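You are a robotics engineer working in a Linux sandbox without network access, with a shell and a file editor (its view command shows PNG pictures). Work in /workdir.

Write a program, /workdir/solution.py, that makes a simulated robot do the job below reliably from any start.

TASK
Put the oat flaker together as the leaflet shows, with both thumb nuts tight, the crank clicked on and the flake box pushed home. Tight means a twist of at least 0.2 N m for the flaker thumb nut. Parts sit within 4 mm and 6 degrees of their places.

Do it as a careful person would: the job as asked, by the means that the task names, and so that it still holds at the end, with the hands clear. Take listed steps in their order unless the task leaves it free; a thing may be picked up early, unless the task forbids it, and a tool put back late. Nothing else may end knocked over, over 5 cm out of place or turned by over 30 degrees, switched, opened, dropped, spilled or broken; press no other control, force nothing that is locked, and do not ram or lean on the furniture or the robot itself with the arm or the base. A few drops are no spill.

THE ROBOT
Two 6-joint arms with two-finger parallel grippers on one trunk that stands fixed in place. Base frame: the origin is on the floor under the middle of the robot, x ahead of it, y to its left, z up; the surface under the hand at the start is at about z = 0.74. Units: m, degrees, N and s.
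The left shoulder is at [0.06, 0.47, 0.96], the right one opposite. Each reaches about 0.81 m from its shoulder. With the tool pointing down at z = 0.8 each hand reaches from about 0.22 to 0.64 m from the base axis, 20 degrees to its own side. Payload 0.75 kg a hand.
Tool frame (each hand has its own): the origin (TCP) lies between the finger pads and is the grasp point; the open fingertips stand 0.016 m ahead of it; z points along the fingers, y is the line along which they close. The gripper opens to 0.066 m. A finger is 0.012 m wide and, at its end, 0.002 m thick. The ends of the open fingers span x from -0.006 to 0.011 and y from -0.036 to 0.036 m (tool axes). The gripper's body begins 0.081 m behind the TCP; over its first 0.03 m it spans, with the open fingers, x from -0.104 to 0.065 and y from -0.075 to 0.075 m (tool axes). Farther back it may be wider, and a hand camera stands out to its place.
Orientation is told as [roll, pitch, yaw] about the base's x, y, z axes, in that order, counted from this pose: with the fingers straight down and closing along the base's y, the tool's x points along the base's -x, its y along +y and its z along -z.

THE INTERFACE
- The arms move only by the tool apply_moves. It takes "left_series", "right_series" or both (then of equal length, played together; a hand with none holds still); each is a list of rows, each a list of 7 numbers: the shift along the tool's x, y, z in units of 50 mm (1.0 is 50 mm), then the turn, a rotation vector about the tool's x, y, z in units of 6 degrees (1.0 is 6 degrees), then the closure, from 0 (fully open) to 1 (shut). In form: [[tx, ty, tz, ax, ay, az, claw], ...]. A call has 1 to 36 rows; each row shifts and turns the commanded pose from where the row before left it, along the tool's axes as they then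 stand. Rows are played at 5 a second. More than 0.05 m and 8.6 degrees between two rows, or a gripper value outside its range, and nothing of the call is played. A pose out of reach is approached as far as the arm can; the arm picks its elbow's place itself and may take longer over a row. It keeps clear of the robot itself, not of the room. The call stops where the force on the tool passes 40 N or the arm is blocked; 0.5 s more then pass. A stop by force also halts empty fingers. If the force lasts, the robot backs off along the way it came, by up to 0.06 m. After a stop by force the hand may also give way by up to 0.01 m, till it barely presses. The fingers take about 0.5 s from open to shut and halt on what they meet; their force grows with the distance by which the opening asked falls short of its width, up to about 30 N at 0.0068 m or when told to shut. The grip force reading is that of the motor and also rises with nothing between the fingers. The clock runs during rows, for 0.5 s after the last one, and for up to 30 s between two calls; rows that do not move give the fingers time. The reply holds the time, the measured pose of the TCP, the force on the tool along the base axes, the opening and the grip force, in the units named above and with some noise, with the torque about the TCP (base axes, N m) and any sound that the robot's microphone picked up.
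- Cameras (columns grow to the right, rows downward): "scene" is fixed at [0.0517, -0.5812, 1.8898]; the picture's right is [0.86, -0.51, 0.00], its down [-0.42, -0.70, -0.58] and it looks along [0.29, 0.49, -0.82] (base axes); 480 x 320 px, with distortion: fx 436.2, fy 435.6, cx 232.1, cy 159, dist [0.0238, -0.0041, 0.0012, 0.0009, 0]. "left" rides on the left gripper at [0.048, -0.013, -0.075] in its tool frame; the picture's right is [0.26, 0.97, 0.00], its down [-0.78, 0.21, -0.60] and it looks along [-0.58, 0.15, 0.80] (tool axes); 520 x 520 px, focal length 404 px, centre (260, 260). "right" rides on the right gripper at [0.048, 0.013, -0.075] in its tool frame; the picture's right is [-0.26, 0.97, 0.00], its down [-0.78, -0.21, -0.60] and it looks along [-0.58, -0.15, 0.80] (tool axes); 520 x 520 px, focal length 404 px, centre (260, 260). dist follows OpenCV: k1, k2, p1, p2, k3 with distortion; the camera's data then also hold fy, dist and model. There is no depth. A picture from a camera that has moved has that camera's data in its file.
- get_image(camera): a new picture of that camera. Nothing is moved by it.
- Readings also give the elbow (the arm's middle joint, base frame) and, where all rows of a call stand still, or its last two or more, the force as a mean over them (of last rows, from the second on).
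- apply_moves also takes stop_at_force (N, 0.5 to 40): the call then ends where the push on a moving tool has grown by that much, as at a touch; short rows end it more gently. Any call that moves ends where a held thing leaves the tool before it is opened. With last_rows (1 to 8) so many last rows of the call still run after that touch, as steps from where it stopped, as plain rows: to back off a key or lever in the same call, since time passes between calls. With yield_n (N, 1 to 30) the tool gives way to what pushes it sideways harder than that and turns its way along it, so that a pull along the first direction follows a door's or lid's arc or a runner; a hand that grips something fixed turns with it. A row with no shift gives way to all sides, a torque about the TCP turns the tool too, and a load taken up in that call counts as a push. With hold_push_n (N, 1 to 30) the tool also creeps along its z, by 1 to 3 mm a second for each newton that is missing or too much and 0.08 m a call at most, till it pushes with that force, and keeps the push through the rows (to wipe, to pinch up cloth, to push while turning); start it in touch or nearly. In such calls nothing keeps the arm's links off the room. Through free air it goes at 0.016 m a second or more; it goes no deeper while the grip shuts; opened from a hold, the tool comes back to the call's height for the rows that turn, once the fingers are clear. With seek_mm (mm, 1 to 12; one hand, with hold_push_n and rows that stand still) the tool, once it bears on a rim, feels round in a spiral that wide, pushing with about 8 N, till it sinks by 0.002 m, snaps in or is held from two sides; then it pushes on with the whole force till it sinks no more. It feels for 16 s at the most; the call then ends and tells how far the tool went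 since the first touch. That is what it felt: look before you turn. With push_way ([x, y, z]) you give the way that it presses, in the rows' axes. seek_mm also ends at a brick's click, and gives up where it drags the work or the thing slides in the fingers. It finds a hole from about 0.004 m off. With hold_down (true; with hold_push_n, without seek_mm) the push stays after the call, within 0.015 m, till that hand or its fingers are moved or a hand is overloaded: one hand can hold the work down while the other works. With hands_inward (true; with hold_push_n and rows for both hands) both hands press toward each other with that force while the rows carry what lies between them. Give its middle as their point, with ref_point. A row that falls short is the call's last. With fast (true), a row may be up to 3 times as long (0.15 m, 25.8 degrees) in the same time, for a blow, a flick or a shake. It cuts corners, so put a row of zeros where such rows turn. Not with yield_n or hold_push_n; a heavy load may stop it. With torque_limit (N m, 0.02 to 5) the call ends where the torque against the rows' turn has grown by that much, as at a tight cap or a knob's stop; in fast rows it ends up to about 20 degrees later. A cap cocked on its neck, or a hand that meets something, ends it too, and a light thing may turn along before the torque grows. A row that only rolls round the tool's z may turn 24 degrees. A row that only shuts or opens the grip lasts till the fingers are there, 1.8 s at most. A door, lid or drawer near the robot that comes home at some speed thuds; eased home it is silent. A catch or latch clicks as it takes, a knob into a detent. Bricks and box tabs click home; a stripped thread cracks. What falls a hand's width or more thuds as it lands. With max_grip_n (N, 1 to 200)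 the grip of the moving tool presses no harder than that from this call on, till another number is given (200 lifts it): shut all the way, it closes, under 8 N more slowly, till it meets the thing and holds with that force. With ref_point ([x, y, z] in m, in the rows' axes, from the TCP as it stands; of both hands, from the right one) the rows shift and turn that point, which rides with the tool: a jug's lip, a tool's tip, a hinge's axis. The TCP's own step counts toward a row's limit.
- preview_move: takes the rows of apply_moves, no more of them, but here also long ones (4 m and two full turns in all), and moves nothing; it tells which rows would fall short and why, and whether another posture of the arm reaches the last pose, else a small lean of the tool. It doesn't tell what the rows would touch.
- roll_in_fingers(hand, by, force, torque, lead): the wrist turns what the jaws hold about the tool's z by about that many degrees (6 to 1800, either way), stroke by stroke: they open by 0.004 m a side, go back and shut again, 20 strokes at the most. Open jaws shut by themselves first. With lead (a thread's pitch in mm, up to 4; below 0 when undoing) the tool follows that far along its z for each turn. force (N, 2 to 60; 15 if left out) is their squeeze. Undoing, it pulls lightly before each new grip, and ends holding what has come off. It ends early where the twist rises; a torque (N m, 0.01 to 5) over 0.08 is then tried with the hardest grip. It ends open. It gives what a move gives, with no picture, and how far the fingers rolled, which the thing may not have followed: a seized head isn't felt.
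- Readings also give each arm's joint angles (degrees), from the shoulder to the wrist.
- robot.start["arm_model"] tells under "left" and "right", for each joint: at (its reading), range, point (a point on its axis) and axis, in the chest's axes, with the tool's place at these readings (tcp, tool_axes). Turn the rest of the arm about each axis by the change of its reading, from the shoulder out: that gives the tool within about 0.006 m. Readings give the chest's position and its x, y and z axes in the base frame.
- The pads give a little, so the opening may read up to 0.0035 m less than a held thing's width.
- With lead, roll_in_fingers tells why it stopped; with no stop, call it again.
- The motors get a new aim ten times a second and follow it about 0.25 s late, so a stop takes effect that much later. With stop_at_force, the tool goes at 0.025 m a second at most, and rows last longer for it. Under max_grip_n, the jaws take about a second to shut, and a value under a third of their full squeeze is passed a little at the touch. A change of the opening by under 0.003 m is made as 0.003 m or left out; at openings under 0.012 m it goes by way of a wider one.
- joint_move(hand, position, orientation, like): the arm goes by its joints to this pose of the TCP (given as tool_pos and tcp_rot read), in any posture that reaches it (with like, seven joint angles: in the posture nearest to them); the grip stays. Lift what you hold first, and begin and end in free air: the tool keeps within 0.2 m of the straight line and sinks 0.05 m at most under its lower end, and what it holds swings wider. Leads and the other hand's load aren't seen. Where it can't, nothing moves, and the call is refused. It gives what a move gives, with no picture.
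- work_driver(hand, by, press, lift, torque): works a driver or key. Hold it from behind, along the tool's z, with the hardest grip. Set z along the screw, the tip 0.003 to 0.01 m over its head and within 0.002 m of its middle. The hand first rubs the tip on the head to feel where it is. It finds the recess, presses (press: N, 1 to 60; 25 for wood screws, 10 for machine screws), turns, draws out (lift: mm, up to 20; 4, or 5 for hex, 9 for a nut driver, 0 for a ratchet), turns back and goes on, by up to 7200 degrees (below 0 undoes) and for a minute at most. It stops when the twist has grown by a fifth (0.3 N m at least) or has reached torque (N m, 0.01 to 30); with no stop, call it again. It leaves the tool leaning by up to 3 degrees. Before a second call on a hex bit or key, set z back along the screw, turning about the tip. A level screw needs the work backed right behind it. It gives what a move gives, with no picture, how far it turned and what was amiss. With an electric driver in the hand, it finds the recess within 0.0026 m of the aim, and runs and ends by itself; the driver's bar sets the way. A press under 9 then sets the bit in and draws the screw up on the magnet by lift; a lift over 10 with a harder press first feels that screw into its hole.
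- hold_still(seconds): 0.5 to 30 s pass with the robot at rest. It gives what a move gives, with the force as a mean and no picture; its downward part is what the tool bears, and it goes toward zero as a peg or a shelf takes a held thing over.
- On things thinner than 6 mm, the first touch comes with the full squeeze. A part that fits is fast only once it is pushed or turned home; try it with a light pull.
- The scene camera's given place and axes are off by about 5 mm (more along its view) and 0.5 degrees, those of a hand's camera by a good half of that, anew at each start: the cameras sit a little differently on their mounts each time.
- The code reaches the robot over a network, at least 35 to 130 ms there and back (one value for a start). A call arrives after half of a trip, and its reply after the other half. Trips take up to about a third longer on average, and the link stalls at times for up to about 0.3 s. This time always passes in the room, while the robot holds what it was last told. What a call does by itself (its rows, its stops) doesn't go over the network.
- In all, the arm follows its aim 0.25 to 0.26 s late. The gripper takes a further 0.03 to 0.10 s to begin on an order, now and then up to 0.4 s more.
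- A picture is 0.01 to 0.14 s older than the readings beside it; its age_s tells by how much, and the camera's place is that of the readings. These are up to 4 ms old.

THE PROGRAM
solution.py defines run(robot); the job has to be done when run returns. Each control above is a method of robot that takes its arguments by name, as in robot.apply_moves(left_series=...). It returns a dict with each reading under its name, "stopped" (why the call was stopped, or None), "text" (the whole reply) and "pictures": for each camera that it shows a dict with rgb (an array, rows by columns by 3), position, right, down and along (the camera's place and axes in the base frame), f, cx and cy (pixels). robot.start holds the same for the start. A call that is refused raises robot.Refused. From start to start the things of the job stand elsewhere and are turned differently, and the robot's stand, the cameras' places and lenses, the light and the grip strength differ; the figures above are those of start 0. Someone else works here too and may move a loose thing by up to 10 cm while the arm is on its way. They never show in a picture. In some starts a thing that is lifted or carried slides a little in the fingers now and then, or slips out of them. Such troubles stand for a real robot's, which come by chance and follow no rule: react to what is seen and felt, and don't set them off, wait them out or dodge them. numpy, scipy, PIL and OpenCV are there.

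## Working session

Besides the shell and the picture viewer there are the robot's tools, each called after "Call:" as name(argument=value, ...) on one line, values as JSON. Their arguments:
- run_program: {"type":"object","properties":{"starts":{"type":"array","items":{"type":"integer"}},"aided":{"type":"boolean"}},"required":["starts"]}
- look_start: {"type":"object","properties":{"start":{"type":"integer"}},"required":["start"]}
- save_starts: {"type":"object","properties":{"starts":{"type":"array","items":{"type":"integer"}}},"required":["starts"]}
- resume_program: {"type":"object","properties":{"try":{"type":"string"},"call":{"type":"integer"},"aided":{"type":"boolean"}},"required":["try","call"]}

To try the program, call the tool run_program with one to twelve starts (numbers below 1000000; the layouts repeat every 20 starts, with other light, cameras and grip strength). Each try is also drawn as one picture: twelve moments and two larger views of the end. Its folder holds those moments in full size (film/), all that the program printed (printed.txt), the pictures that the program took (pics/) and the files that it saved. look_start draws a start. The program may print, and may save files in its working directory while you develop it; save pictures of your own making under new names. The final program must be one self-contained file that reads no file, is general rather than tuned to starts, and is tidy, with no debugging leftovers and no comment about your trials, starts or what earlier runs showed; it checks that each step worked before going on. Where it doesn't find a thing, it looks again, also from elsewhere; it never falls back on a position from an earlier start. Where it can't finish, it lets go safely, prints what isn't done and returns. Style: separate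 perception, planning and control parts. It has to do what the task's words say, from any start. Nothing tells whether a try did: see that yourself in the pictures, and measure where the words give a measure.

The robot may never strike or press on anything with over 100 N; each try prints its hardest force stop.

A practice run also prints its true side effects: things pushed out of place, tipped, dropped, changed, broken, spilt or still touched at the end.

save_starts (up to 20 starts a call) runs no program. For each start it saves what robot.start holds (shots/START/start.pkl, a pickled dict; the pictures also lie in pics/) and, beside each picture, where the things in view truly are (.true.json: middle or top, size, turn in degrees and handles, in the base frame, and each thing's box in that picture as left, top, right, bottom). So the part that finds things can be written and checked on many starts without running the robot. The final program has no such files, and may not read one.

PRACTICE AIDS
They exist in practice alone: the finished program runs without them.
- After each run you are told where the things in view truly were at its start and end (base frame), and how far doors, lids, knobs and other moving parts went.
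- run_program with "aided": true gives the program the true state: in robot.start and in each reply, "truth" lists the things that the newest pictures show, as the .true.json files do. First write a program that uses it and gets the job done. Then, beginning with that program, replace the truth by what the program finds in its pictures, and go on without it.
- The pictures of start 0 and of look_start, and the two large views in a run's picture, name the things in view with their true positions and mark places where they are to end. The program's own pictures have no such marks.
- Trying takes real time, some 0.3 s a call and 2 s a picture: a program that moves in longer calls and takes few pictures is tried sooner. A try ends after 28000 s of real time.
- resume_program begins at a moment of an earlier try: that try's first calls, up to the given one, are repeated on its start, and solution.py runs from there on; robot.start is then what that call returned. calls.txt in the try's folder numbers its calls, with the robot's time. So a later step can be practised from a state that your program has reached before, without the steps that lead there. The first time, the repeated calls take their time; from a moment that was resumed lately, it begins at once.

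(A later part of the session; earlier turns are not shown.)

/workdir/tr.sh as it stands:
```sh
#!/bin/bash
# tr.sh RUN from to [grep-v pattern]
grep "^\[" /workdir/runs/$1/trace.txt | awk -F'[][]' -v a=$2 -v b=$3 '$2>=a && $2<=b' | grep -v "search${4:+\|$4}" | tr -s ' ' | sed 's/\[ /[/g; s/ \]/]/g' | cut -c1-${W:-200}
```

Call:
run_program(starts=[100,101,104,105,109,110,111,112,115,116,117,118])

```text
start 100: the program ran to its end; ended at 1555 s after 947 calls; force stops 0; side effects: none; picture: runs/044_start100/film.png
truly, at the start (base frame, m): short-axle roller middle [0.58, -0.209, 0.759], turned -150.0 degrees; long-axle roller middle [0.514, -0.21, 0.759], turned 145.0 degrees; bearing block middle [0.404, 0.248, 0.758], turned -75.0 degrees; bearing block middle [0.387, 0.311, 0.758], turned -75.0 degrees; flaker cover middle [0.49, 0.294, 0.755], turned -75.0 degrees; hopper middle [0.595, 0.311, 0.78], turned 15.0 degrees; flake box middle [0.477, 0.392, 0.77], turned -75.0 degrees; flaker thumb nut middle [0.4, -0.262, 0.757], turned -102.0 degrees; flaker thumb nut middle [0.346, -0.25, 0.757], turned -102.0 degrees; crank middle [0.408, -0.189, 0.755], turned 168.0 degrees; flaker parts tray middle [0.485, 0.332, 0.745], turned -75.0 degrees; oat flaker frame middle [0.525, 0.03, 0.817], turned -90.0 degrees; flaker fittings tray middle [0.466, -0.215, 0.745], turned -102.0 degrees
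truly, at the end (base frame, m): short-axle roller middle [0.452, 0.038, 0.832], turned 8.0 degrees; long-axle roller middle [0.424, 0.021, 0.832], turned 9.0 degrees; bearing block middle [0.442, 0.0, 0.851], turned -82.0 degrees; bearing block middle [0.432, 0.075, 0.851], turned -82.0 degrees; flaker cover middle [0.437, 0.036, 0.876], turned 99.0 degrees; hopper middle [0.437, 0.036, 0.909], turned 98.0 degrees; flake box middle [0.42, 0.034, 0.78], turned -81.0 degrees; flaker thumb nut middle [0.481, 0.006, 0.886], turned 157.0 degrees; flaker thumb nut middle [0.393, 0.068, 0.886], turned -140.0 degrees; crank middle [0.435, -0.058, 0.805], turned -173.0 degrees; flaker parts tray middle [0.485, 0.332, 0.745], turned -75.0 degrees; brown gift box lid flap middle [0.465, -0.589, 0.741], turned to 0.0 degrees (shut 90.0, open 0.0); flaker fittings tray middle [0.465, -0.215, 0.745], turned -102.0 degrees; brown gift box left lid wing middle [0.365, -0.682, 0.741], turned to 0.0 degrees (shut 90.0, open 0.0); brown gift box lid middle [0.465, -0.685, 0.741], turned to 0.0 degrees (shut 90.0, open 0.0)
truly, parts that move: brown gift box lid flap turns from 90 (shut) to 0 (open) degrees: 0 at the start, 0 to 0 on the way, 0 at the end; brown gift box lid turns from 90 (shut) to 0 (open) degrees: 0 at the start, 0 to 0 on the way, 0 at the end; brown gift box right lid wing turns from 90 (shut) to 0 (open) degrees: 0 at the start, 0 to 0 on the way, 0 at the end; brown gift box left lid wing turns from 90 (shut) to 0 (open) degrees: 0 at the start, 0 to 0 on the way, 0 at the end
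[216] Mishap: the bearing block is no longer where it was.
[939] The oat flaker is put together.
real 1690s cpu 94s pics 168

start 101: the program ran to its end; ended at 1491 s after 913 calls; force stops 0; side effects: none; picture: runs/044_start101/film.png
truly, at the start (base frame, m): short-axle roller middle [0.551, -0.261, 0.759], turned -144.0 degrees; long-axle roller middle [0.485, -0.269, 0.759], turned 151.0 degrees; bearing block middle [0.363, 0.224, 0.758], turned -66.0 degrees; bearing block middle [0.337, 0.283, 0.758], turned -66.0 degrees; flaker cover middle [0.441, 0.282, 0.755], turned -66.0 degrees; hopper middle [0.542, 0.314, 0.78], turned 24.0 degrees; flake box middle [0.413, 0.377, 0.77], turned -66.0 degrees; flaker thumb nut middle [0.377, -0.332, 0.757], turned -97.0 degrees; crank middle [0.378, -0.258, 0.755], turned 173.0 degrees; oat flaker frame middle [0.475, -0.02, 0.817], turned -90.0 degrees; flaker fittings tray middle [0.439, -0.278, 0.745], turned -97.0 degrees; flaker parts tray middle [0.43, 0.319, 0.745], turned -66.0 degrees
truly, at the end (base frame, m): short-axle roller middle [0.447, 0.031, 0.832], turned 0.0 degrees; long-axle roller middle [0.415, 0.019, 0.832], turned 0.0 degrees; bearing block middle [0.432, -0.005, 0.851], turned -90.0 degrees; bearing block middle [0.432, 0.07, 0.851], turned -90.0 degrees; flaker cover middle [0.43, 0.033, 0.876], turned -90.0 degrees; hopper middle [0.431, 0.033, 0.909], turned -90.0 degrees; flake box middle [0.414, 0.034, 0.78], turned -90.0 degrees; flaker thumb nut middle [0.392, 0.07, 0.886], turned -20.0 degrees; flaker thumb nut middle [0.47, -0.005, 0.886], turned -162.0 degrees; crank middle [0.415, -0.061, 0.805], turned 178.0 degrees; flaker parts tray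 middle [0.43, 0.319, 0.745], turned -66.0 degrees; flaker fittings tray middle [0.441, -0.278, 0.745], turned -97.0 degrees; brown gift box lid flap middle [0.415, -0.639, 0.741], turned to 0.0 degrees (shut 90.0, open 0.0); brown gift box left lid wing middle [0.315, -0.732, 0.741], turned to 0.0 degrees (shut 90.0, open 0.0)
truly, parts that move: brown gift box lid flap turns from 90 (shut) to 0 (open) degrees: 0 at the start, 0 to 0 on the way, 0 at the end; brown gift box left lid wing turns from 90 (shut) to 0 (open) degrees: 0 at the start, 0 to 0 on the way, 0 at the end; brown gift box lid turns from 90 (shut) to 0 (open) degrees: 0 at the start, 0 to 0 on the way, 0 at the end; brown gift box right lid wing turns from 90 (shut) to 0 (open) degrees: 0 at the start, 0 to 0 on the way, 0 at the end
[905] The oat flaker is put together.
real 1662s cpu 91s pics 162

start 104: the program ran to its end; ended at 1658 s after 971 calls; force stops 0; side effects: none; picture: runs/044_start104/film.png
truly, at the start (base frame, m): short-axle roller middle [0.603, -0.149, 0.759], turned -136.0 degrees; long-axle roller middle [0.539, -0.166, 0.759], turned 159.0 degrees; bearing block middle [0.365, 0.285, 0.758], turned -101.0 degrees; bearing block middle [0.377, 0.349, 0.758], turned -101.0 degrees; flaker cover middle [0.462, 0.288, 0.755], turned -101.0 degrees; hopper middle [0.563, 0.256, 0.78], turned -11.0 degrees; flake box middle [0.494, 0.382, 0.77], turned -101.0 degrees; flaker thumb nut middle [0.441, -0.244, 0.757], turned -88.0 degrees; flaker thumb nut middle [0.386, -0.245, 0.757], turned -88.0 degrees; crank middle [0.431, -0.171, 0.755], turned -178.0 degrees; oat flaker frame middle [0.525, 0.03, 0.817], turned -90.0 degrees; flaker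 parts tray middle [0.475, 0.324, 0.745], turned -101.0 degrees; flaker fittings tray middle [0.494, -0.182, 0.745], turned -88.0 degrees
truly, at the end (base frame, m): short-axle roller middle [0.437, 0.02, 0.832], turned 91.0 degrees; long-axle roller middle [0.405, 0.009, 0.832], turned -3.0 degrees; bearing block middle [0.423, 0.059, 0.851], turned 87.0 degrees; bearing block middle [0.42, -0.015, 0.851], turned 87.0 degrees; flaker cover middle [0.421, 0.022, 0.876], turned -92.0 degrees; hopper middle [0.421, 0.022, 0.909], turned 87.0 degrees; flake box middle [0.404, 0.021, 0.78], turned -93.0 degrees; flaker thumb nut middle [0.459, -0.017, 0.886], turned 52.0 degrees; flaker thumb nut middle [0.384, 0.06, 0.886], turned 177.0 degrees; crank middle [0.402, -0.071, 0.805], turned -2.0 degrees; flaker parts tray middle [0.475, 0.324, 0.745], turned -101.0 degrees; brown gift box lid flap middle [0.465, -0.589, 0.741], turned to 0.0 degrees (shut 90.0, open 0.0); brown gift box left lid wing middle [0.365, -0.682, 0.741], turned to 0.0 degrees (shut 90.0, open 0.0); flaker fittings tray middle [0.494, -0.182, 0.745], turned -89.0 degrees; brown gift box lid middle [0.465, -0.685, 0.741], turned to 0.0 degrees (shut 90.0, open 0.0)
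truly, parts that move: brown gift box lid flap turns from 90 (shut) to 0 (open) degrees: 0 at the start, 0 to 0 on the way, 0 at the end; brown gift box left lid wing turns from 90 (shut) to 0 (open) degrees: 0 at the start, 0 to 0 on the way, 0 at the end; brown gift box lid turns from 90 (shut) to 0 (open) degrees: 0 at the start, 0 to 0 on the way, 0 at the end; brown gift box right lid wing turns from 90 (shut) to 0 (open) degrees: 0 at the start, 0 to 0 on the way, 0 at the end
[71] Mishap: the frame is not where it was.
[963] The oat flaker is put together.
real 1823s cpu 101s pics 177

start 105: the program ran to its end; ended at 1629 s after 971 calls; force stops 0; side effects: none; picture: runs/044_start105/film.png
truly, at the start (base frame, m): short-axle roller middle [0.58, -0.199, 0.759], turned -121.0 degrees; long-axle roller middle [0.522, -0.232, 0.759], turned 174.0 degrees; bearing block middle [0.371, 0.27, 0.758], turned -90.0 degrees; bearing block middle [0.371, 0.335, 0.758], turned -90.0 degrees; flaker cover middle [0.466, 0.291, 0.755], turned -90.0 degrees; hopper middle [0.571, 0.279, 0.78], turned 0.0 degrees; flake box middle [0.479, 0.389, 0.77], turned -90.0 degrees; flaker thumb nut middle [0.447, -0.332, 0.757], turned -74.0 degrees; flaker thumb nut middle [0.394, -0.348, 0.757], turned -74.0 degrees; crank middle [0.419, -0.264, 0.755], turned -164.0 degrees; oat flaker frame middle [0.525, 0.08, 0.817], turned -90.0 degrees; flaker parts tray middle [0.471, 0.329, 0.745], turned -90.0 degrees; flaker fittings tray middle [0.483, -0.259, 0.745], turned -74.0 degrees; flaker leaflet middle [0.761, 0.137, 0.873], turned -85.0 degrees
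truly, at the end (base frame, m): long-axle roller middle [0.415, 0.009, 0.832], turned 175.0 degrees; bearing block middle [0.435, 0.06, 0.851], turned 85.0 degrees; bearing block middle [0.429, -0.015, 0.851], turned 85.0 degrees; flaker cover middle [0.432, 0.022, 0.876], turned 86.0 degrees; hopper middle [0.431, 0.021, 0.909], turned 85.0 degrees; flake box middle [0.414, 0.023, 0.78], turned -94.0 degrees; flaker thumb nut middle [0.396, 0.063, 0.886], turned 28.0 degrees; crank middle [0.409, -0.071, 0.805], turned -4.0 degrees; flaker parts tray middle [0.471, 0.329, 0.745], turned -90.0 degrees; brown gift box lid flap middle [0.465, -0.539, 0.741], turned to 0.0 degrees (shut 90.0, open 0.0); brown gift box left lid wing middle [0.365, -0.632, 0.741], turned to 0.0 degrees (shut 90.0, open 0.0); flaker fittings tray middle [0.484, -0.257, 0.745], turned -74.0 degrees; brown gift box lid middle [0.465, -0.635, 0.741], turned to 0.0 degrees (shut 90.0, open 0.0); brown gift box right lid wing middle [0.565, -0.632, 0.741], turned to 0.0 degrees (shut 90.0, open 0.0); brown gift box left back ear middle [0.355, -0.736, 0.741], turned to 0.0 degrees (shut 90.0, open 0.0)
truly, parts that move: brown gift box lid flap turns from 90 (shut) to 0 (open) degrees: 0 at the start, 0 to 0 on the way, 0 at the end; brown gift box left lid wing turns from 90 (shut) to 0 (open) degrees: 0 at the start, 0 to 0 on the way, 0 at the end; brown gift box lid turns from 90 (shut) to 0 (open) degrees: 0 at the start, 0 to 0 on the way, 0 at the end; brown gift box right lid wing turns from 90 (shut) to 0 (open) degrees: 0 at the start, 0 to 0 on the way, 0 at the end; brown gift box left back ear turns from 90 (shut) to 0 (open) degrees: 0 at the start, 0 to 0 on the way, 0 at the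 end
[749] Mishap: a part slipped out of the right hand.
[963] The oat flaker is put together.
real 1797s cpu 112s pics 174

start 109: the program ran to its end; ended at 1465 s after 910 calls; force stops 0; side effects: none; picture: runs/044_start109/film.png
truly, at the start (base frame, m): short-axle roller middle [0.641, -0.31, 0.759], turned -153.0 degrees; long-axle roller middle [0.574, -0.307, 0.759], turned 141.0 degrees; bearing block middle [0.425, 0.156, 0.758], turned -90.0 degrees; bearing block middle [0.425, 0.221, 0.758], turned -90.0 degrees; flaker cover middle [0.52, 0.178, 0.755], turned -90.0 degrees; hopper middle [0.625, 0.165, 0.78], turned 0.0 degrees; flake box middle [0.533, 0.276, 0.77], turned -90.0 degrees; flaker thumb nut middle [0.457, -0.351, 0.757], turned -106.0 degrees; flaker thumb nut middle [0.405, -0.336, 0.757], turned -106.0 degrees; crank middle [0.471, -0.279, 0.755], turned 164.0 degrees; oat flaker frame middle [0.575, -0.02, 0.817], turned -90.0 degrees; flaker fittings tray middle [0.527, -0.308, 0.745], turned -106.0 degrees; flaker parts tray middle [0.525, 0.216, 0.745], turned -90.0 degrees
truly, at the end (base frame, m): short-axle roller middle [0.458, 0.022, 0.832], turned 97.0 degrees; long-axle roller middle [0.429, 0.005, 0.832], turned 6.0 degrees; bearing block middle [0.446, -0.017, 0.851], turned -85.0 degrees; bearing block middle [0.44, 0.058, 0.851], turned 95.0 degrees; flaker cover middle [0.443, 0.02, 0.876], turned -84.0 degrees; hopper middle [0.443, 0.02, 0.909], turned -85.0 degrees; flake box middle [0.426, 0.018, 0.78], turned -84.0 degrees; flaker thumb nut middle [0.486, -0.013, 0.886], turned -130.0 degrees; flaker thumb nut middle [0.401, 0.053, 0.886], turned -177.0 degrees; crank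 middle [0.437, -0.074, 0.805], turned 7.0 degrees; flaker fittings tray middle [0.524, -0.308, 0.745], turned -106.0 degrees; flaker parts tray middle [0.525, 0.216, 0.745], turned -90.0 degrees; brown gift box lid flap middle [0.515, -0.639, 0.741], turned to 0.0 degrees (shut 90.0, open 0.0); brown gift box left lid wing middle [0.415, -0.732, 0.741], turned to 0.0 degrees (shut 90.0, open 0.0)
truly, parts that move: brown gift box lid flap turns from 90 (shut) to 0 (open) degrees: 0 at the start, 0 to 0 on the way, 0 at the end; brown gift box lid turns from 90 (shut) to 0 (open) degrees: 0 at the start, 0 to 0 on the way, 0 at the end; brown gift box left lid wing turns from 90 (shut) to 0 (open) degrees: 0 at the start, 0 to 0 on the way, 0 at the end; brown gift box right lid wing turns from 90 (shut) to 0 (open) degrees: 0 at the start, 0 to 0 on the way, 0 at the end
[902] The oat flaker is put together.
real 1671s cpu 89s pics 165

start 110: the program ran to its end; ended at 1934 s after 1129 calls; force stops 0; side effects: none; picture: runs/044_start110/film.png
truly, at the start (base frame, m): short-axle roller middle [0.634, -0.194, 0.759], turned -151.0 degrees; long-axle roller middle [0.567, -0.194, 0.759], turned 144.0 degrees; bearing block middle [0.425, 0.367, 0.758], turned -83.0 degrees; bearing block middle [0.417, 0.431, 0.758], turned -83.0 degrees; flaker cover middle [0.517, 0.401, 0.755], turned -83.0 degrees; hopper middle [0.622, 0.402, 0.78], turned 7.0 degrees; flake box middle [0.517, 0.5, 0.77], turned -83.0 degrees; flaker thumb nut middle [0.452, -0.244, 0.757], turned -103.0 degrees; flaker thumb nut middle [0.399, -0.232, 0.757], turned -103.0 degrees; crank middle [0.462, -0.172, 0.755], turned 167.0 degrees; oat flaker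 frame middle [0.575, 0.13, 0.817], turned -90.0 degrees; flaker fittings tray middle [0.52, -0.198, 0.745], turned -103.0 degrees; flaker parts tray middle [0.517, 0.439, 0.745], turned -83.0 degrees
truly, at the end (base frame, m): short-axle roller middle [0.446, 0.035, 0.832], turned 91.0 degrees; long-axle roller middle [0.415, 0.023, 0.832], turned -1.0 degrees; bearing block middle [0.429, 0.0, 0.851], turned 89.0 degrees; bearing block middle [0.431, 0.074, 0.851], turned -91.0 degrees; flaker cover middle [0.43, 0.036, 0.876], turned 89.0 degrees; hopper middle [0.43, 0.035, 0.909], turned 89.0 degrees; flake box middle [0.413, 0.037, 0.78], turned -91.0 degrees; flaker thumb nut middle [0.469, -0.001, 0.886], turned -179.0 degrees; flaker thumb nut middle [0.392, 0.074, 0.886], turned -151.0 degrees; crank middle [0.413, -0.057, 0.805], turned 178.0 degrees; brown gift box left lid wing middle [0.415, -0.582, 0.741], turned to 0.0 degrees (shut 90.0, open 0.0); flaker parts tray middle [0.517, 0.439, 0.745], turned -83.0 degrees; brown gift box lid flap middle [0.515, -0.489, 0.741], turned to 0.0 degrees (shut 90.0, open 0.0); brown gift box lid middle [0.515, -0.585, 0.741], turned to 0.0 degrees (shut 90.0, open 0.0); brown gift box left back ear middle [0.405, -0.686, 0.741], turned to 0.0 degrees (shut 90.0, open 0.0); flaker fittings tray middle [0.522, -0.198, 0.745], turned -103.0 degrees
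truly, parts that move: brown gift box lid flap turns from 90 (shut) to 0 (open) degrees: 0 at the start, 0 to 0 on the way, 0 at the end; brown gift box left lid wing turns from 90 (shut) to 0 (open) degrees: 0 at the start, 0 to 0 on the way, 0 at the end; brown gift box lid turns from 90 (shut) to 0 (open) degrees: 0 at the start, 0 to 0 on the way, 0 at the end; brown gift box right lid wing turns from 90 (shut) to 0 (open) degrees: 0 at the start, 0 to 0 on the way, 0 at the end; brown gift box back wall turns from 90 (shut) to 0 (open) degrees: -0 at the start, -0 to -0 on the way, -0 at the end; brown gift box left back ear turns from 90 (shut) to 0 (open) degrees: 0 at the start, 0 to 0 on the way, 0 at the end; brown gift box left side turns from 90 (shut) to 0 (open) degrees: 0 at the start, 0 to 0 on the way, 0 at the end
[246] Mishap: the short roller was not found.
[474] Mishap: a part slipped out of the left hand.
[496] Mishap: the cover is no longer where it was.
[1121] The oat flaker is put together.
real 2082s cpu 157s pics 222

start 111: the program ran to its end; ended at 1495 s after 901 calls; force stops 0; side effects: none; picture: runs/044_start111/film.png
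truly, at the start (base frame, m): short-axle roller middle [0.645, -0.26, 0.759], turned -137.0 degrees; long-axle roller middle [0.58, -0.276, 0.759], turned 158.0 degrees; bearing block middle [0.423, 0.186, 0.758], turned -89.0 degrees; bearing block middle [0.422, 0.251, 0.758], turned -89.0 degrees; flaker cover middle [0.518, 0.21, 0.755], turned -89.0 degrees; hopper middle [0.623, 0.201, 0.78], turned 1.0 degrees; flake box middle [0.529, 0.309, 0.77], turned -89.0 degrees; flaker thumb nut middle [0.481, -0.353, 0.757], turned -89.0 degrees; flaker thumb nut middle [0.426, -0.353, 0.757], turned -89.0 degrees; crank middle [0.473, -0.28, 0.755], turned -179.0 degrees; oat flaker frame middle [0.575, -0.02, 0.817], turned -90.0 degrees; flaker fittings tray middle [0.535, -0.292, 0.745], turned -89.0 degrees; flaker parts tray middle [0.522, 0.249, 0.745], turned -89.0 degrees
truly, at the end (base frame, m): short-axle roller middle [0.45, 0.025, 0.832], turned 95.0 degrees; long-axle roller middle [0.42, 0.01, 0.832], turned 3.0 degrees; bearing block middle [0.433, 0.062, 0.851], turned 93.0 degrees; bearing block middle [0.437, -0.012, 0.851], turned 93.0 degrees; flaker cover middle [0.435, 0.024, 0.876], turned -87.0 degrees; hopper middle [0.435, 0.024, 0.909], turned 93.0 degrees; flake box middle [0.418, 0.025, 0.78], turned -87.0 degrees; flaker thumb nut middle [0.476, -0.01, 0.886], turned -121.0 degrees; flaker thumb nut middle [0.394, 0.06, 0.886], turned -103.0 degrees; crank middle [0.426, -0.07, 0.805], turned 4.0 degrees; flaker fittings tray middle [0.536, -0.291, 0.745], turned -90.0 degrees; flaker parts tray middle [0.522, 0.249, 0.745], turned -89.0 degrees; brown gift box lid flap middle [0.515, -0.639, 0.741], turned to 0.0 degrees (shut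 90.0, open 0.0); brown gift box left lid wing middle [0.415, -0.732, 0.741], turned to 0.0 degrees (shut 90.0, open 0.0)
truly, parts that move: brown gift box lid flap turns from 90 (shut) to 0 (open) degrees: 0 at the start, 0 to 0 on the way, 0 at the end; brown gift box left lid wing turns from 90 (shut) to 0 (open) degrees: 0 at the start, 0 to 0 on the way, 0 at the end; brown gift box lid turns from 90 (shut) to 0 (open) degrees: 0 at the start, 0 to 0 on the way, 0 at the end; brown gift box right lid wing turns from 90 (shut) to 0 (open) degrees: 0 at the start, 0 to 0 on the way, 0 at the end
[893] The oat flaker is put together.
real 1674s cpu 88s pics 161

start 112: the program ran to its end; ended at 1550 s after 931 calls; force stops 0; side effects: none; picture: runs/044_start112/film.png
truly, at the start (base frame, m): short-axle roller middle [0.566, -0.195, 0.759], turned -142.0 degrees; long-axle roller middle [0.5, -0.204, 0.759], turned 153.0 degrees; bearing block middle [0.364, 0.261, 0.758], turned -83.0 degrees; bearing block middle [0.355, 0.326, 0.758], turned -83.0 degrees; flaker cover middle [0.455, 0.295, 0.755], turned -83.0 degrees; hopper middle [0.561, 0.296, 0.78], turned 7.0 degrees; flake box middle [0.456, 0.394, 0.77], turned -83.0 degrees; flaker thumb nut middle [0.394, -0.27, 0.757], turned -95.0 degrees; flaker thumb nut middle [0.34, -0.266, 0.757], turned -95.0 degrees; crank middle [0.393, -0.197, 0.755], turned 175.0 degrees; flaker parts tray middle [0.455, 0.333, 0.745], turned -83.0 degrees; oat flaker frame middle [0.525, 0.08, 0.817], turned -90.0 degrees; flaker fittings tray middle [0.454, -0.215, 0.745], turned -95.0 degrees
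truly, at the end (base frame, m): short-axle roller middle [0.452, 0.041, 0.832], turned -1.0 degrees; long-axle roller middle [0.421, 0.028, 0.832], turned -1.0 degrees; bearing block middle [0.437, 0.081, 0.851], turned -91.0 degrees; bearing block middle [0.436, 0.006, 0.851], turned 89.0 degrees; flaker cover middle [0.436, 0.043, 0.876], turned 89.0 degrees; hopper middle [0.436, 0.042, 0.909], turned 90.0 degrees; flake box middle [0.419, 0.043, 0.78], turned -92.0 degrees; flaker thumb nut middle [0.475, 0.005, 0.886], turned 111.0 degrees; flaker thumb nut middle [0.398, 0.08, 0.886], turned -112.0 degrees; crank middle [0.419, -0.052, 0.805], turned 178.0 degrees; flaker parts tray middle [0.455, 0.333, 0.745], turned -83.0 degrees; brown gift box lid flap middle [0.465, -0.539, 0.741], turned to 0.0 degrees (shut 90.0, open 0.0); brown gift box left lid wing middle [0.365, -0.632, 0.741], turned to 0.0 degrees (shut 90.0, open 0.0); flaker fittings tray middle [0.455, -0.215, 0.745], turned -95.0 degrees; brown gift box lid middle [0.465, -0.635, 0.741], turned to 0.0 degrees (shut 90.0, open 0.0); brown gift box right lid wing middle [0.566, -0.632, 0.741], turned to 0.0 degrees (shut 90.0, open 0.0)
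truly, parts that move: brown gift box lid flap turns from 90 (shut) to 0 (open) degrees: 0 at the start, 0 to 0 on the way, 0 at the end; brown gift box left lid wing turns from 90 (shut) to 0 (open) degrees: 0 at the start, 0 to 0 on the way, 0 at the end; brown gift box lid turns from 90 (shut) to 0 (open) degrees: 0 at the start, 0 to 0 on the way, 0 at the end; brown gift box right lid wing turns from 90 (shut) to 0 (open) degrees: 0 at the start, 0 to 0 on the way, 0 at the end; brown gift box back wall turns from 90 (shut) to 0 (open) degrees: -0 at the start, -0 to -0 on the way, -0 at the end
[882] Mishap: the left arm was held up on its way.
[926] The oat flaker is put together.
real 1747s cpu 93s pics 168

start 115: the program ran to its end; ended at 1627 s after 937 calls; force stops 0; side effects: none; picture: runs/044_start115/film.png
truly, at the start (base frame, m): short-axle roller middle [0.551, -0.14, 0.759], turned -147.0 degrees; long-axle roller middle [0.484, -0.144, 0.759], turned 147.0 degrees; bearing block middle [0.339, 0.341, 0.758], turned -90.0 degrees; bearing block middle [0.338, 0.406, 0.758], turned -90.0 degrees; flaker cover middle [0.433, 0.363, 0.755], turned -90.0 degrees; hopper middle [0.538, 0.352, 0.78], turned 0.0 degrees; flake box middle [0.446, 0.461, 0.77], turned -90.0 degrees; flaker thumb nut middle [0.373, -0.2, 0.757], turned -100.0 degrees; flaker thumb nut middle [0.319, -0.191, 0.757], turned -100.0 degrees; crank middle [0.378, -0.127, 0.755], turned 170.0 degrees; oat flaker frame middle [0.475, 0.13, 0.817], turned -90.0 degrees; flaker fittings tray middle [0.437, -0.151, 0.745], turned -100.0 degrees; flaker parts tray middle [0.438, 0.401, 0.745], turned -90.0 degrees
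truly, at the end (base frame, m): short-axle roller middle [0.458, 0.06, 0.832], turned 1.0 degrees; long-axle roller middle [0.428, 0.045, 0.832], turned 1.0 degrees; bearing block middle [0.443, 0.023, 0.851], turned 91.0 degrees; bearing block middle [0.441, 0.097, 0.851], turned -89.0 degrees; flaker cover middle [0.442, 0.059, 0.876], turned 91.0 degrees; hopper middle [0.442, 0.059, 0.909], turned -89.0 degrees; flake box middle [0.425, 0.059, 0.78], turned -90.0 degrees; flaker thumb nut middle [0.483, 0.023, 0.886], turned 79.0 degrees; flaker thumb nut middle [0.403, 0.095, 0.886], turned -135.0 degrees; crank middle [0.429, -0.035, 0.805], turned 9.0 degrees; flaker parts tray middle [0.438, 0.401, 0.745], turned -90.0 degrees; brown gift box lid flap middle [0.415, -0.489, 0.741], turned to 0.0 degrees (shut 90.0, open 0.0); brown gift box left lid wing middle [0.315, -0.582, 0.741], turned to 0.0 degrees (shut 90.0, open 0.0); brown gift box lid middle [0.415, -0.585, 0.741], turned to 0.0 degrees (shut 90.0, open 0.0); brown gift box right lid wing middle [0.515, -0.582, 0.741], turned to 0.0 degrees (shut 90.0, open 0.0); brown gift box left back ear middle [0.305, -0.686, 0.741], turned to 0.0 degrees (shut 90.0, open 0.0)
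truly, parts that move: brown gift box lid flap turns from 90 (shut) to 0 (open) degrees: 0 at the start, 0 to 0 on the way, 0 at the end; brown gift box lid turns from 90 (shut) to 0 (open) degrees: 0 at the start, 0 to 0 on the way, 0 at the end; brown gift box left lid wing turns from 90 (shut) to 0 (open) degrees: 0 at the start, 0 to 0 on the way, 0 at the end; brown gift box right lid wing turns from 90 (shut) to 0 (open) degrees: 0 at the start, 0 to 0 on the way, 0 at the end; brown gift box back wall turns from 90 (shut) to 0 (open) degrees: -0 at the start, -0 to -0 on the way, -0 at the end; brown gift box left back ear turns from 90 (shut) to 0 (open) degrees: 0 at the start, 0 to 0 on the way, 0 at the end
[816] Mishap: a part slipped out of the left hand.
[929] The oat flaker is put together.
real 1827s cpu 102s pics 171

start 116: the program ran to its end; ended at 1460 s after 873 calls; force stops 0; side effects: none; picture: runs/044_start116/film.png
truly, at the start (base frame, m): short-axle roller middle [0.546, -0.345, 0.759], turned -157.0 degrees; long-axle roller middle [0.48, -0.338, 0.759], turned 138.0 degrees; bearing block middle [0.339, 0.121, 0.758], turned -85.0 degrees; bearing block middle [0.333, 0.186, 0.758], turned -85.0 degrees; flaker cover middle [0.432, 0.152, 0.755], turned -85.0 degrees; hopper middle [0.537, 0.15, 0.78], turned 5.0 degrees; flake box middle [0.435, 0.251, 0.77], turned -85.0 degrees; flaker thumb nut middle [0.361, -0.376, 0.757], turned -109.0 degrees; flaker thumb nut middle [0.309, -0.358, 0.757], turned -109.0 degrees; crank middle [0.378, -0.304, 0.755], turned 161.0 degrees; flaker parts tray middle [0.433, 0.19, 0.745], turned -85.0 degrees; oat flaker frame middle [0.475, -0.07, 0.817], turned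 -90.0 degrees; flaker fittings tray middle [0.432, -0.337, 0.745], turned -109.0 degrees
truly, at the end (base frame, m): short-axle roller middle [0.449, -0.019, 0.832], turned 2.0 degrees; long-axle roller middle [0.418, -0.034, 0.832], turned 2.0 degrees; bearing block middle [0.431, 0.019, 0.851], turned 92.0 degrees; bearing block middle [0.435, -0.055, 0.851], turned -88.0 degrees; flaker cover middle [0.432, -0.018, 0.876], turned -88.0 degrees; hopper middle [0.433, -0.019, 0.909], turned -88.0 degrees; flake box middle [0.416, -0.02, 0.78], turned -88.0 degrees; flaker thumb nut middle [0.474, -0.054, 0.886], turned 143.0 degrees; flaker thumb nut middle [0.393, 0.016, 0.886], turned 146.0 degrees; crank middle [0.422, -0.114, 0.805], turned 3.0 degrees; flaker fittings tray middle [0.432, -0.337, 0.745], turned -109.0 degrees; flaker parts tray middle [0.433, 0.19, 0.745], turned -85.0 degrees; brown gift box lid flap middle [0.415, -0.689, 0.741], turned to 0.0 degrees (shut 90.0, open 0.0)
truly, parts that move: brown gift box lid flap turns from 90 (shut) to 0 (open) degrees: 0 at the start, 0 to 0 on the way, 0 at the end; brown gift box left lid wing turns from 90 (shut) to 0 (open) degrees: 0 at the start, 0 to 0 on the way, 0 at the end; brown gift box right lid wing turns from 90 (shut) to 0 (open) degrees: 0 at the start, 0 to 0 on the way, 0 at the end
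[865] The oat flaker is put together.
real 1688s cpu 98s pics 163

start 117: the program ran to its end; ended at 1535 s after 956 calls; force stops 0; side effects: none; picture: runs/044_start117/film.png
truly, at the start (base frame, m): short-axle roller middle [0.633, -0.237, 0.759], turned -141.0 degrees; long-axle roller middle [0.567, -0.248, 0.759], turned 154.0 degrees; bearing block middle [0.455, 0.394, 0.758], turned -100.0 degrees; bearing block middle [0.466, 0.458, 0.758], turned -100.0 degrees; flaker cover middle [0.552, 0.399, 0.755], turned -100.0 degrees; hopper middle [0.653, 0.369, 0.78], turned -10.0 degrees; flake box middle [0.582, 0.493, 0.77], turned -100.0 degrees; flaker thumb nut middle [0.463, -0.318, 0.757], turned -93.0 degrees; flaker thumb nut middle [0.408, -0.314, 0.757], turned -93.0 degrees; crank middle [0.46, -0.244, 0.755], turned 177.0 degrees; oat flaker frame middle [0.575, 0.08, 0.817], turned -90.0 degrees; flaker fittings tray middle [0.522, -0.261, 0.745], turned -93.0 degrees; flaker parts tray middle [0.564, 0.436, 0.745], turned -100.0 degrees
truly, at the end (base frame, m): short-axle roller middle [0.427, 0.03, 0.832], turned 90.0 degrees; long-axle roller middle [0.396, 0.017, 0.832], turned -2.0 degrees; bearing block middle [0.41, -0.006, 0.851], turned -92.0 degrees; bearing block middle [0.414, 0.068, 0.851], turned -92.0 degrees; flaker cover middle [0.412, 0.03, 0.876], turned -92.0 degrees; hopper middle [0.412, 0.029, 0.909], turned -93.0 degrees; flake box middle [0.395, 0.031, 0.78], turned -92.0 degrees; flaker thumb nut middle [0.45, -0.008, 0.886], turned 176.0 degrees; flaker thumb nut middle [0.375, 0.068, 0.886], turned -131.0 degrees; crank middle [0.393, -0.063, 0.805], turned 25.0 degrees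; brown gift box lid flap middle [0.515, -0.539, 0.741], turned to 0.0 degrees (shut 90.0, open 0.0); brown gift box left lid wing middle [0.415, -0.632, 0.741], turned to 0.0 degrees (shut 90.0, open 0.0); flaker parts tray middle [0.564, 0.436, 0.745], turned -100.0 degrees; flaker fittings tray middle [0.52, -0.261, 0.745], turned -93.0 degrees; brown gift box lid middle [0.515, -0.635, 0.741], turned to 0.0 degrees (shut 90.0, open 0.0); brown gift box left back ear middle [0.405, -0.736, 0.741], turned to 0.0 degrees (shut 90.0, open 0.0)
truly, parts that move: brown gift box lid flap turns from 90 (shut) to 0 (open) degrees: 0 at the start, 0 to 0 on the way, 0 at the end; brown gift box left lid wing turns from 90 (shut) to 0 (open) degrees: 0 at the start, 0 to 0 on the way, 0 at the end; brown gift box lid turns from 90 (shut) to 0 (open) degrees: 0 at the start, 0 to 0 on the way, 0 at the end; brown gift box right lid wing turns from 90 (shut) to 0 (open) degrees: 0 at the start, 0 to 0 on the way, 0 at the end; brown gift box left back ear turns from 90 (shut) to 0 (open) degrees: 0 at the start, 0 to 0 on the way, 0 at the end
[948] The oat flaker is put together.
real 1724s cpu 92s pics 166

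start 118: the program ran to its end; ended at 1568 s after 928 calls; force stops 0; side effects: none; picture: runs/044_start118/film.png
truly, at the start (base frame, m): short-axle roller middle [0.57, -0.302, 0.759], turned -142.0 degrees; long-axle roller middle [0.504, -0.311, 0.759], turned 153.0 degrees; bearing block middle [0.411, 0.258, 0.758], turned -82.0 degrees; bearing block middle [0.402, 0.322, 0.758], turned -82.0 degrees; flaker cover middle [0.502, 0.293, 0.755], turned -82.0 degrees; hopper middle [0.608, 0.295, 0.78], turned 8.0 degrees; flake box middle [0.501, 0.392, 0.77], turned -82.0 degrees; flaker thumb nut middle [0.399, -0.378, 0.757], turned -95.0 degrees; flaker thumb nut middle [0.344, -0.373, 0.757], turned -95.0 degrees; crank middle [0.397, -0.304, 0.755], turned 175.0 degrees; oat flaker frame middle [0.525, -0.02, 0.817], turned -90.0 degrees; flaker fittings tray middle [0.458, -0.322, 0.745], turned -95.0 degrees; flaker parts tray middle [0.502, 0.331, 0.745], turned -82.0 degrees
truly, at the end (base frame, m): short-axle roller middle [0.448, 0.034, 0.832], turned 0.0 degrees; long-axle roller middle [0.417, 0.021, 0.832], turned 0.0 degrees; bearing block middle [0.432, 0.072, 0.851], turned -90.0 degrees; bearing block middle [0.433, -0.002, 0.851], turned 89.0 degrees; flaker cover middle [0.432, 0.035, 0.876], turned 90.0 degrees; hopper middle [0.431, 0.034, 0.909], turned 89.0 degrees; flake box middle [0.416, 0.033, 0.78], turned -90.0 degrees; flaker thumb nut middle [0.471, -0.003, 0.886], turned -131.0 degrees; flaker thumb nut middle [0.394, 0.071, 0.886], turned 141.0 degrees; crank middle [0.416, -0.059, 0.805], turned 178.0 degrees; flaker fittings tray middle [0.459, -0.322, 0.745], turned -95.0 degrees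; flaker parts tray middle [0.502, 0.331, 0.745], turned -82.0 degrees; brown gift box lid flap middle [0.465, -0.639, 0.741], turned to 0.0 degrees (shut 90.0, open 0.0); brown gift box left lid wing middle [0.365, -0.732, 0.741], turned to 0.0 degrees (shut 90.0, open 0.0)
truly, parts that move: brown gift box lid flap turns from 90 (shut) to 0 (open) degrees: 0 at the start, 0 to 0 on the way, 0 at the end; brown gift box left lid wing turns from 90 (shut) to 0 (open) degrees: 0 at the start, 0 to 0 on the way, 0 at the end; brown gift box lid turns from 90 (shut) to 0 (open) degrees: 0 at the start, 0 to 0 on the way, 0 at the end; brown gift box right lid wing turns from 90 (shut) to 0 (open) degrees: 0 at the start, 0 to 0 on the way, 0 at the end
[920] The oat flaker is put together.
real 1774s cpu 91s pics 164
```

```bash
cd /workdir; cp -r src tmp/src_044; grep -c REFUSED runs/044*/trace.txt | tr '\n' ' '; W=170 ./tr.sh 044_start104 55 80 | head -20; W=220 ./tr.sh 044_start112 870 884 "cam " | head -20
```

```text
runs/044_start100/trace.txt:0 runs/044_start101/trace.txt:0 runs/044_start104/trace.txt:0 runs/044_start105/trace.txt:0 runs/044_start109/trace.txt:0 runs/044_start110/trace.txt:0 runs/044_start111/trace.txt:0 runs/044_start112/trace.txt:0 runs/044_start115/trace.txt:0 runs/044_start116/trace.txt:0 runs/044_start117/trace.txt:0 runs/044_start118/trace.txt:0 [66] dragged 18 [-113.98 -4.48 3.9] [9.9 -6.1 -11.2] 0.0182
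[71] pic14 track frame q0.33 s219 at [432. 32.7 742.4] 2.3 [11.4 2.6 3. -0.5 1.7 1.8]
[71] Mishap: the frame is not where it was.
[870] advance [-61.4 -1.2 3. 0. 0.2 -0.1] [-1. 3.3 0.6]
[871] advance [-54.2 -0.8 2.2 0.1 0.2 -0.2] [-0.3 2. 0.9]
[872] advance [-46.6 -0.9 1.5 0.1 0.1 -0.3] [-1.2 2.2 0.]
[873] advance [-40.7 0.2 0.6 -0. 0.3 0.3] [-1.1 2.3 0.4]
[874] pic160 track flake box q0.40 s133 at [397.2 42.1 753.9] 0.1 [0.2 0.1 0.2 0. -0.1 0.2]
[874] held [1.7 0.2 -0.86 -0.11 0.26 -0.02] gap 0.053
[874] pic160 track flaker q0.32 s168 at [441.5 41.3 739.5] -0.4 [-0.3 -0.8 0.1 -0.1 -0.5 -0.]
[875] pic161 track flaker q0.57 s323 at [442.9 41.2 739.] -1.2 [1.1 -1. -0.4 -0.3 -0.3 -0.8]
[875] pic161 track flake box q0.35 s20 at [397.8 41.7 753.] -0.8 [-0.5 -0.1 -0.3 0. 0.1 -0.1]
[875] gauged [-40.2 -0.3 1.1 0. 0.3 0.4] [-1.1 2.3 0.4]
[878] touch [0.64 0. -0.77]
[882] >> apply_moves left hand out of reach, approached as far as the arm can: row 7 (row 7: the arm would meet the robot's body; short by 0.008 m and 0.0 degrees)
[882] Mishap: the left arm was held up on its way.
```

```bash
cd /workdir && W=170 ./tr.sh 044_start110 105 275 "cam " | grep -v "crank\|nut\|block\|cover\|hopper\|box" | head -50
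```

```text
[105] pic23 track frame q0.64 s319 at [432.2 34.4 740.2] -2.0 [0.1 0.9 0.2 0. -0.1 0.1]
[105] calib [-0.5 0.2 -0.4 0.4 -1.2 0.3 0.8 -1.8 0.3 0.6 0.4 -0.2 -3.4 1. -0.6 -0.8 1.8 -0.4] [740. 579. 125. -6. 432. 33. -35.] [1.9 2.9 2.5 1.9 2.7 1.2 0.9 3.7 1.2 1. 1
[105] CHECKPOINT fit short roller
[111] pic25 track long roller q0.00 s0 at [568.7 -185.2 758.4] -13.4 [0. 0. 0. 0. 0. 0.]
[114] pic26 track long roller q0.00 s0 at [568.7 -185.2 758.4] -13.4 [0. 0. 0. 0. 0. 0.]
[117] pic27 track long roller q0.43 s32 at [569.6 -183.8 758.] -12.8 [0.9 1.4 -0.4 0.1 -0. 0.7]
[120] pic28 track long roller q0.56 s61 at [568.6 -185.5 759.2] -13.2 [-0.1 -0.3 0.9 0. 0. 0.3]
[123] pic29 track long roller q0.57 s24 at [567.7 -185.7 758.9] -13.0 [-0.9 -0.2 -0.3 -0. 0. 0.2]
[123] loose []
[126] pic30 track long roller q0.59 s16 at [570. -184.5 759.3] -13.1 [1.5 1. 0.1 0. 0. 0.]
[129] pic31 track short roller q0.20 s9 at [783.5 38.2 755.8] 107.3 [-5.3 -4.9 -2.4 0. -0. 7.3]
[129] pic31 track long roller q0.00 s0 at [568.6 -185.5 759.2] -13.2 [0. 0. 0. 0. 0. 0.]
[129] loose []
[132] pic32 track long roller q0.00 s0 at [568.6 -185.5 759.2] -13.2 [0. 0. 0. 0. 0. 0.]
[132] loose []
[141] loose []
[144] loose []
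[152] pic38 track long roller q0.62 s15 at [569.4 -183.4 759.1] -15.9 [0.9 2. -0.1 0. -0. -2.7]
[152] loose []
[155] pic39 track long roller q0.00 s0 at [568.6 -185.5 759.2] -13.2 [0. 0. 0. 0. 0. 0.]
[155] loose [('short roller', [768, 51, 759])]
[158] pic40 track short roller q0.18 s7 at [769.7 47.9 758.6] 114.8 [1.4 -3.4 -0.1 0. -0. -4.8]
[158] pic40 track long roller q0.46 s21 at [569. -185. 759.1] -14.4 [0.5 0.4 -0.1 -0.1 0. -1.3]
[158] loose []
[169] loose []
[172] pic44 track long roller q0.39 s28 at [568.1 -186.2 758.4] -11.7 [-0.4 -0.7 -0.8 -0. 0. 1.4]
[184] pic48 track short roller q0.47 s31 at [631.9 -200.7 757.8] 167.2 [0.4 0.4 0.2 0. -0. -0.2]
[184] pic48 track long roller q0.62 s52 at [569.1 -185.2 757.4] -13.0 [0.6 0.9 -0.3 0. -0. 0.]
[187] pic49 track short roller q0.50 s38 at [632. -200.8 758.4] 167.1 [0. -0.1 0.6 0. -0. -0.1]
[187] pic49 track long roller q0.54 s52 at [569.4 -185.7 757.6] -12.9 [0.3 -0.5 0.2 0.1 -0. 0.1]
[190] pic50 track short roller q0.43 s21 at [630. -200.4 757.9] 167.2 [-2. 0.3 -0.5 0. -0. 0.1]
[190] pic50 track long roller q0.65 s24 at [566.8 -185.3 758.1] -12.7 [-2.5 0.6 -0.2 0. -0. 0.3]
[190] loose [('long roller', [567, -185, 758])]
[193] pic51 track short roller q0.42 s35 at [631.7 -200.9 759.7] 167.4 [-0.3 -0.1 1.3 -0.1 0. 0.3]
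[193] pic51 track long roller q0.54 s47 at [569.5 -185.9 758.3] -12.9 [2.6 -0.7 0.4 -0. -0. 0.1]
[196] pic52 track short roller q0.00 s0 at [632. -200.8 758.4] 167.1 [0. 0. 0. 0. 0. 0.]
[196] pic52 track long roller q0.00 s0 at [569.5 -185.9 758.3] -12.9 [0. 0. 0. 0. 0. 0.]
[196] loose []
[199] pic53 track short roller q0.00 s0 at [632. -200.8 758.4] 167.1 [0. 0. 0. 0. 0. 0.]
[199] pic53 track long roller q0.00 s0 at [569.5 -185.9 758.3] -12.9 [0. 0. 0. 0. 0. 0.]
[204] pic54 track short roller q0.00 s0 at [632. -200.8 758.4] 167.1 [0. 0. 0. 0. 0. 0.]
[207] pic55 track short roller q0.00 s0 at [632. -200.8 758.4] 167.1 [0. 0. 0. 0. 0. 0.]
[210] pic56 track short roller q0.00 s0 at [632. -200.8 758.4] 167.1 [0. 0. 0. 0. 0. 0.]
[215] pic57 track short roller q0.00 s0 at [632. -200.8 758.4] 167.1 [0. 0. 0. 0. 0. 0.]
[215] pic57 track long roller q0.00 s0 at [569.5 -185.9 758.3] -12.9 [0. 0. 0. 0. 0. 0.]
[220] pic58 track short roller q0.63 s20 at [636.6 -206.3 761.1] 166.1 [4.7 -5.6 2.7 0. -0. -1.]
[225] pic59 track short roller q0.47 s32 at [630.8 -202. 761.] 167.1 [-5.8 4.3 -0.1 0. -0. 1.]
[225] pic59 track long roller q0.60 s50 at [569. -185.7 757.9] -13.0 [-0.5 0.2 -0.3 0. -0. -0.1]
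[228] pic60 track short roller q0.48 s36 at [630.7 -201.7 761.] 167.3 [-0.2 0.4 0. 0. -0. 0.2]
[228] pic60 track long roller q0.55 s55 at [569.5 -185.4 757.5] -13.0 [0.5 0.3 -0.4 0.1 -0. -0.1]
```

View /workdir/runs/044_start105/film.png

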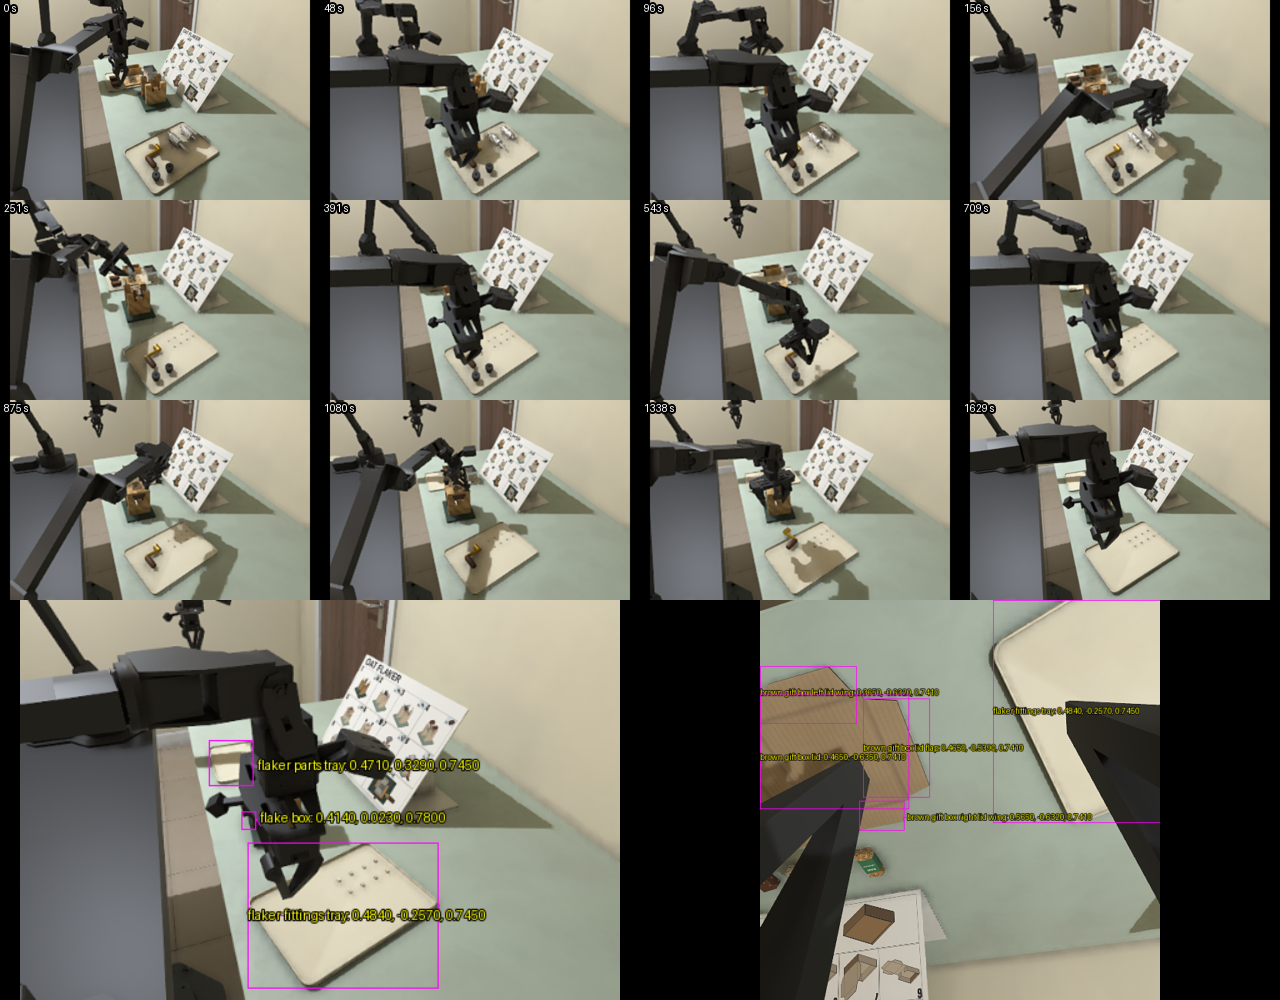

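```bash
cd /workdir && grep -n "inspect" runs/044_start105/trace.txt | cut -c1-110; W=170 ./tr.sh 044_start110 229 290 "cam " | grep "short roller\|Mishap" | head -20; cd dev; cat raw.py; python raw.py 044_start110 24 27 28 48 49 59
```

```text
84:[155] inspect short roller None [-0.4  0.7 -0.5 -0.7 -0.8  0.3] [0. 0. 0. 0. 0. 0.]
137:[200] inspect long roller None [-2.1 -0.1  1.2 -1.2  0.5 -0.4] [0. 0. 0. 0. 0. 0.]
199:[248] inspect bearing block None [ 0.9 -1.1 -0.6 -1.  -0.  -0.3] [0. 0. 0. 0. 0. 0.]
253:[295] inspect bearing block None [ 0.2 -0.2 -0.7 -0.6 -0.4 -0.3] [0. 0. 0. 0. 0. 0.]
303:[342] inspect cover None [ 0.7 -0.2 -0.7 -0.  -0.  -0.1] [0. 0. 0. 0. 0. 0.]
374:[489] inspect thumb nut None [-0.2  0.3  0.4 -0.7 -0.7  0. ] [0. 0. 0. 0. 0. 0.]
446:[679] inspect thumb nut None [ 0.2 -1.   0.6 -2.9 -1.  -0. ] [0. 0. 0. 0. 0. 0.]
493:[725] inspect hopper None [-0.3 -1.3  0.4 -0.5  0.3 -0. ] [0. 0. 0. 0. 0. 0.]
587:[880] inspect crank None [-0.3 -2.2  0.6 -0.6 -1.3  0.6] [  0.   0.   0.  -0. -90.  -0.]
661:[963] inspect flake box None [-1.4 -0.1  0.6 -0.1 -0.4  0.7] [0. 0. 0. 0. 0. 0.]
[233] pic61 track short roller q0.00 s0 at [631.7 -201.1 758.8] 167.2 [0. 0. 0. 0. 0. 0.]
[238] pic62 track short roller q0.48 s15 at [632. -199.6 758.8] 166.7 [0.4 1.5 0. 0. -0. -0.5]
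[241] pic63 track short roller q0.00 s0 at [631.7 -201.1 758.8] 167.2 [0. 0. 0. 0. 0. 0.]
[246] pic64 track short roller q0.00 s0 at [631.7 -201.1 758.8] 167.2 [0. 0. 0. 0. 0. 0.]
[246] Mishap: the short roller was not found.
[256] pic66 track short roller q0.42 s33 at [630.7 -200. 760.2] 167.0 [-1. 1.1 1.5 -0.2 -0.1 -0.2]
[259] pic67 track short roller q0.00 s0 at [631.7 -201.1 758.8] 167.2 [0. 0. 0. 0. 0. 0.]
[262] pic68 track short roller q0.51 s42 at [631. -199.9 759.7] 166.8 [-0.6 1.2 0.9 -0.4 -0. -0.4]
[262] loose [('long roller', [569, -185, 759]), ('short roller', [631, -200, 760]), ('thumb nut', [451, -249, 743])]
[262] plan short roller cost 64 width 30 gap 44 pick z [0.39 0.25 -0.88] x-96 m16 put z [0.26 0.33 -0.91] x-87 m12 
[267] pic69 track short roller q0.72 s69 at [631.3 -201.3 757.3] 166.3 [0.3 -1.4 -2.3 -0.5 -0. -0.5]
[269] pic70 track short roller q0.66 s88 at [631.9 -201. 756.7] 167.1 [0.6 0.4 -0.6 1.7 -2.6 0.9]
[281] pic71 track short roller q0.59 s82 at [628.5 -206.3 790.6] 167.1 [0.2 0.3 -0.3 0. 0.3 0.1]
[288] pic72 track short roller q0.72 s97 at [446.8 33. 891.9] 178.3 [0.2 0.3 -0.7 1.5 -0. 0.2]
[289] pic73 track short roller q0.67 s41 at [450.2 34.4 892.8] 179.0 [0.8 1.4 -0.6 0.6 -0. 0.1]
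from lib import *
L=load(sys.argv[1]); idx=sys.argv[2:]
montage([(255*(L['pics'][int(i)]['shot']['rgb'][::-1,::-1,::-1]/255.)**.75).astype('uint8') for i in idx],min(len(idx),3),'/workdir/tmp/a.jpg',idx)
```

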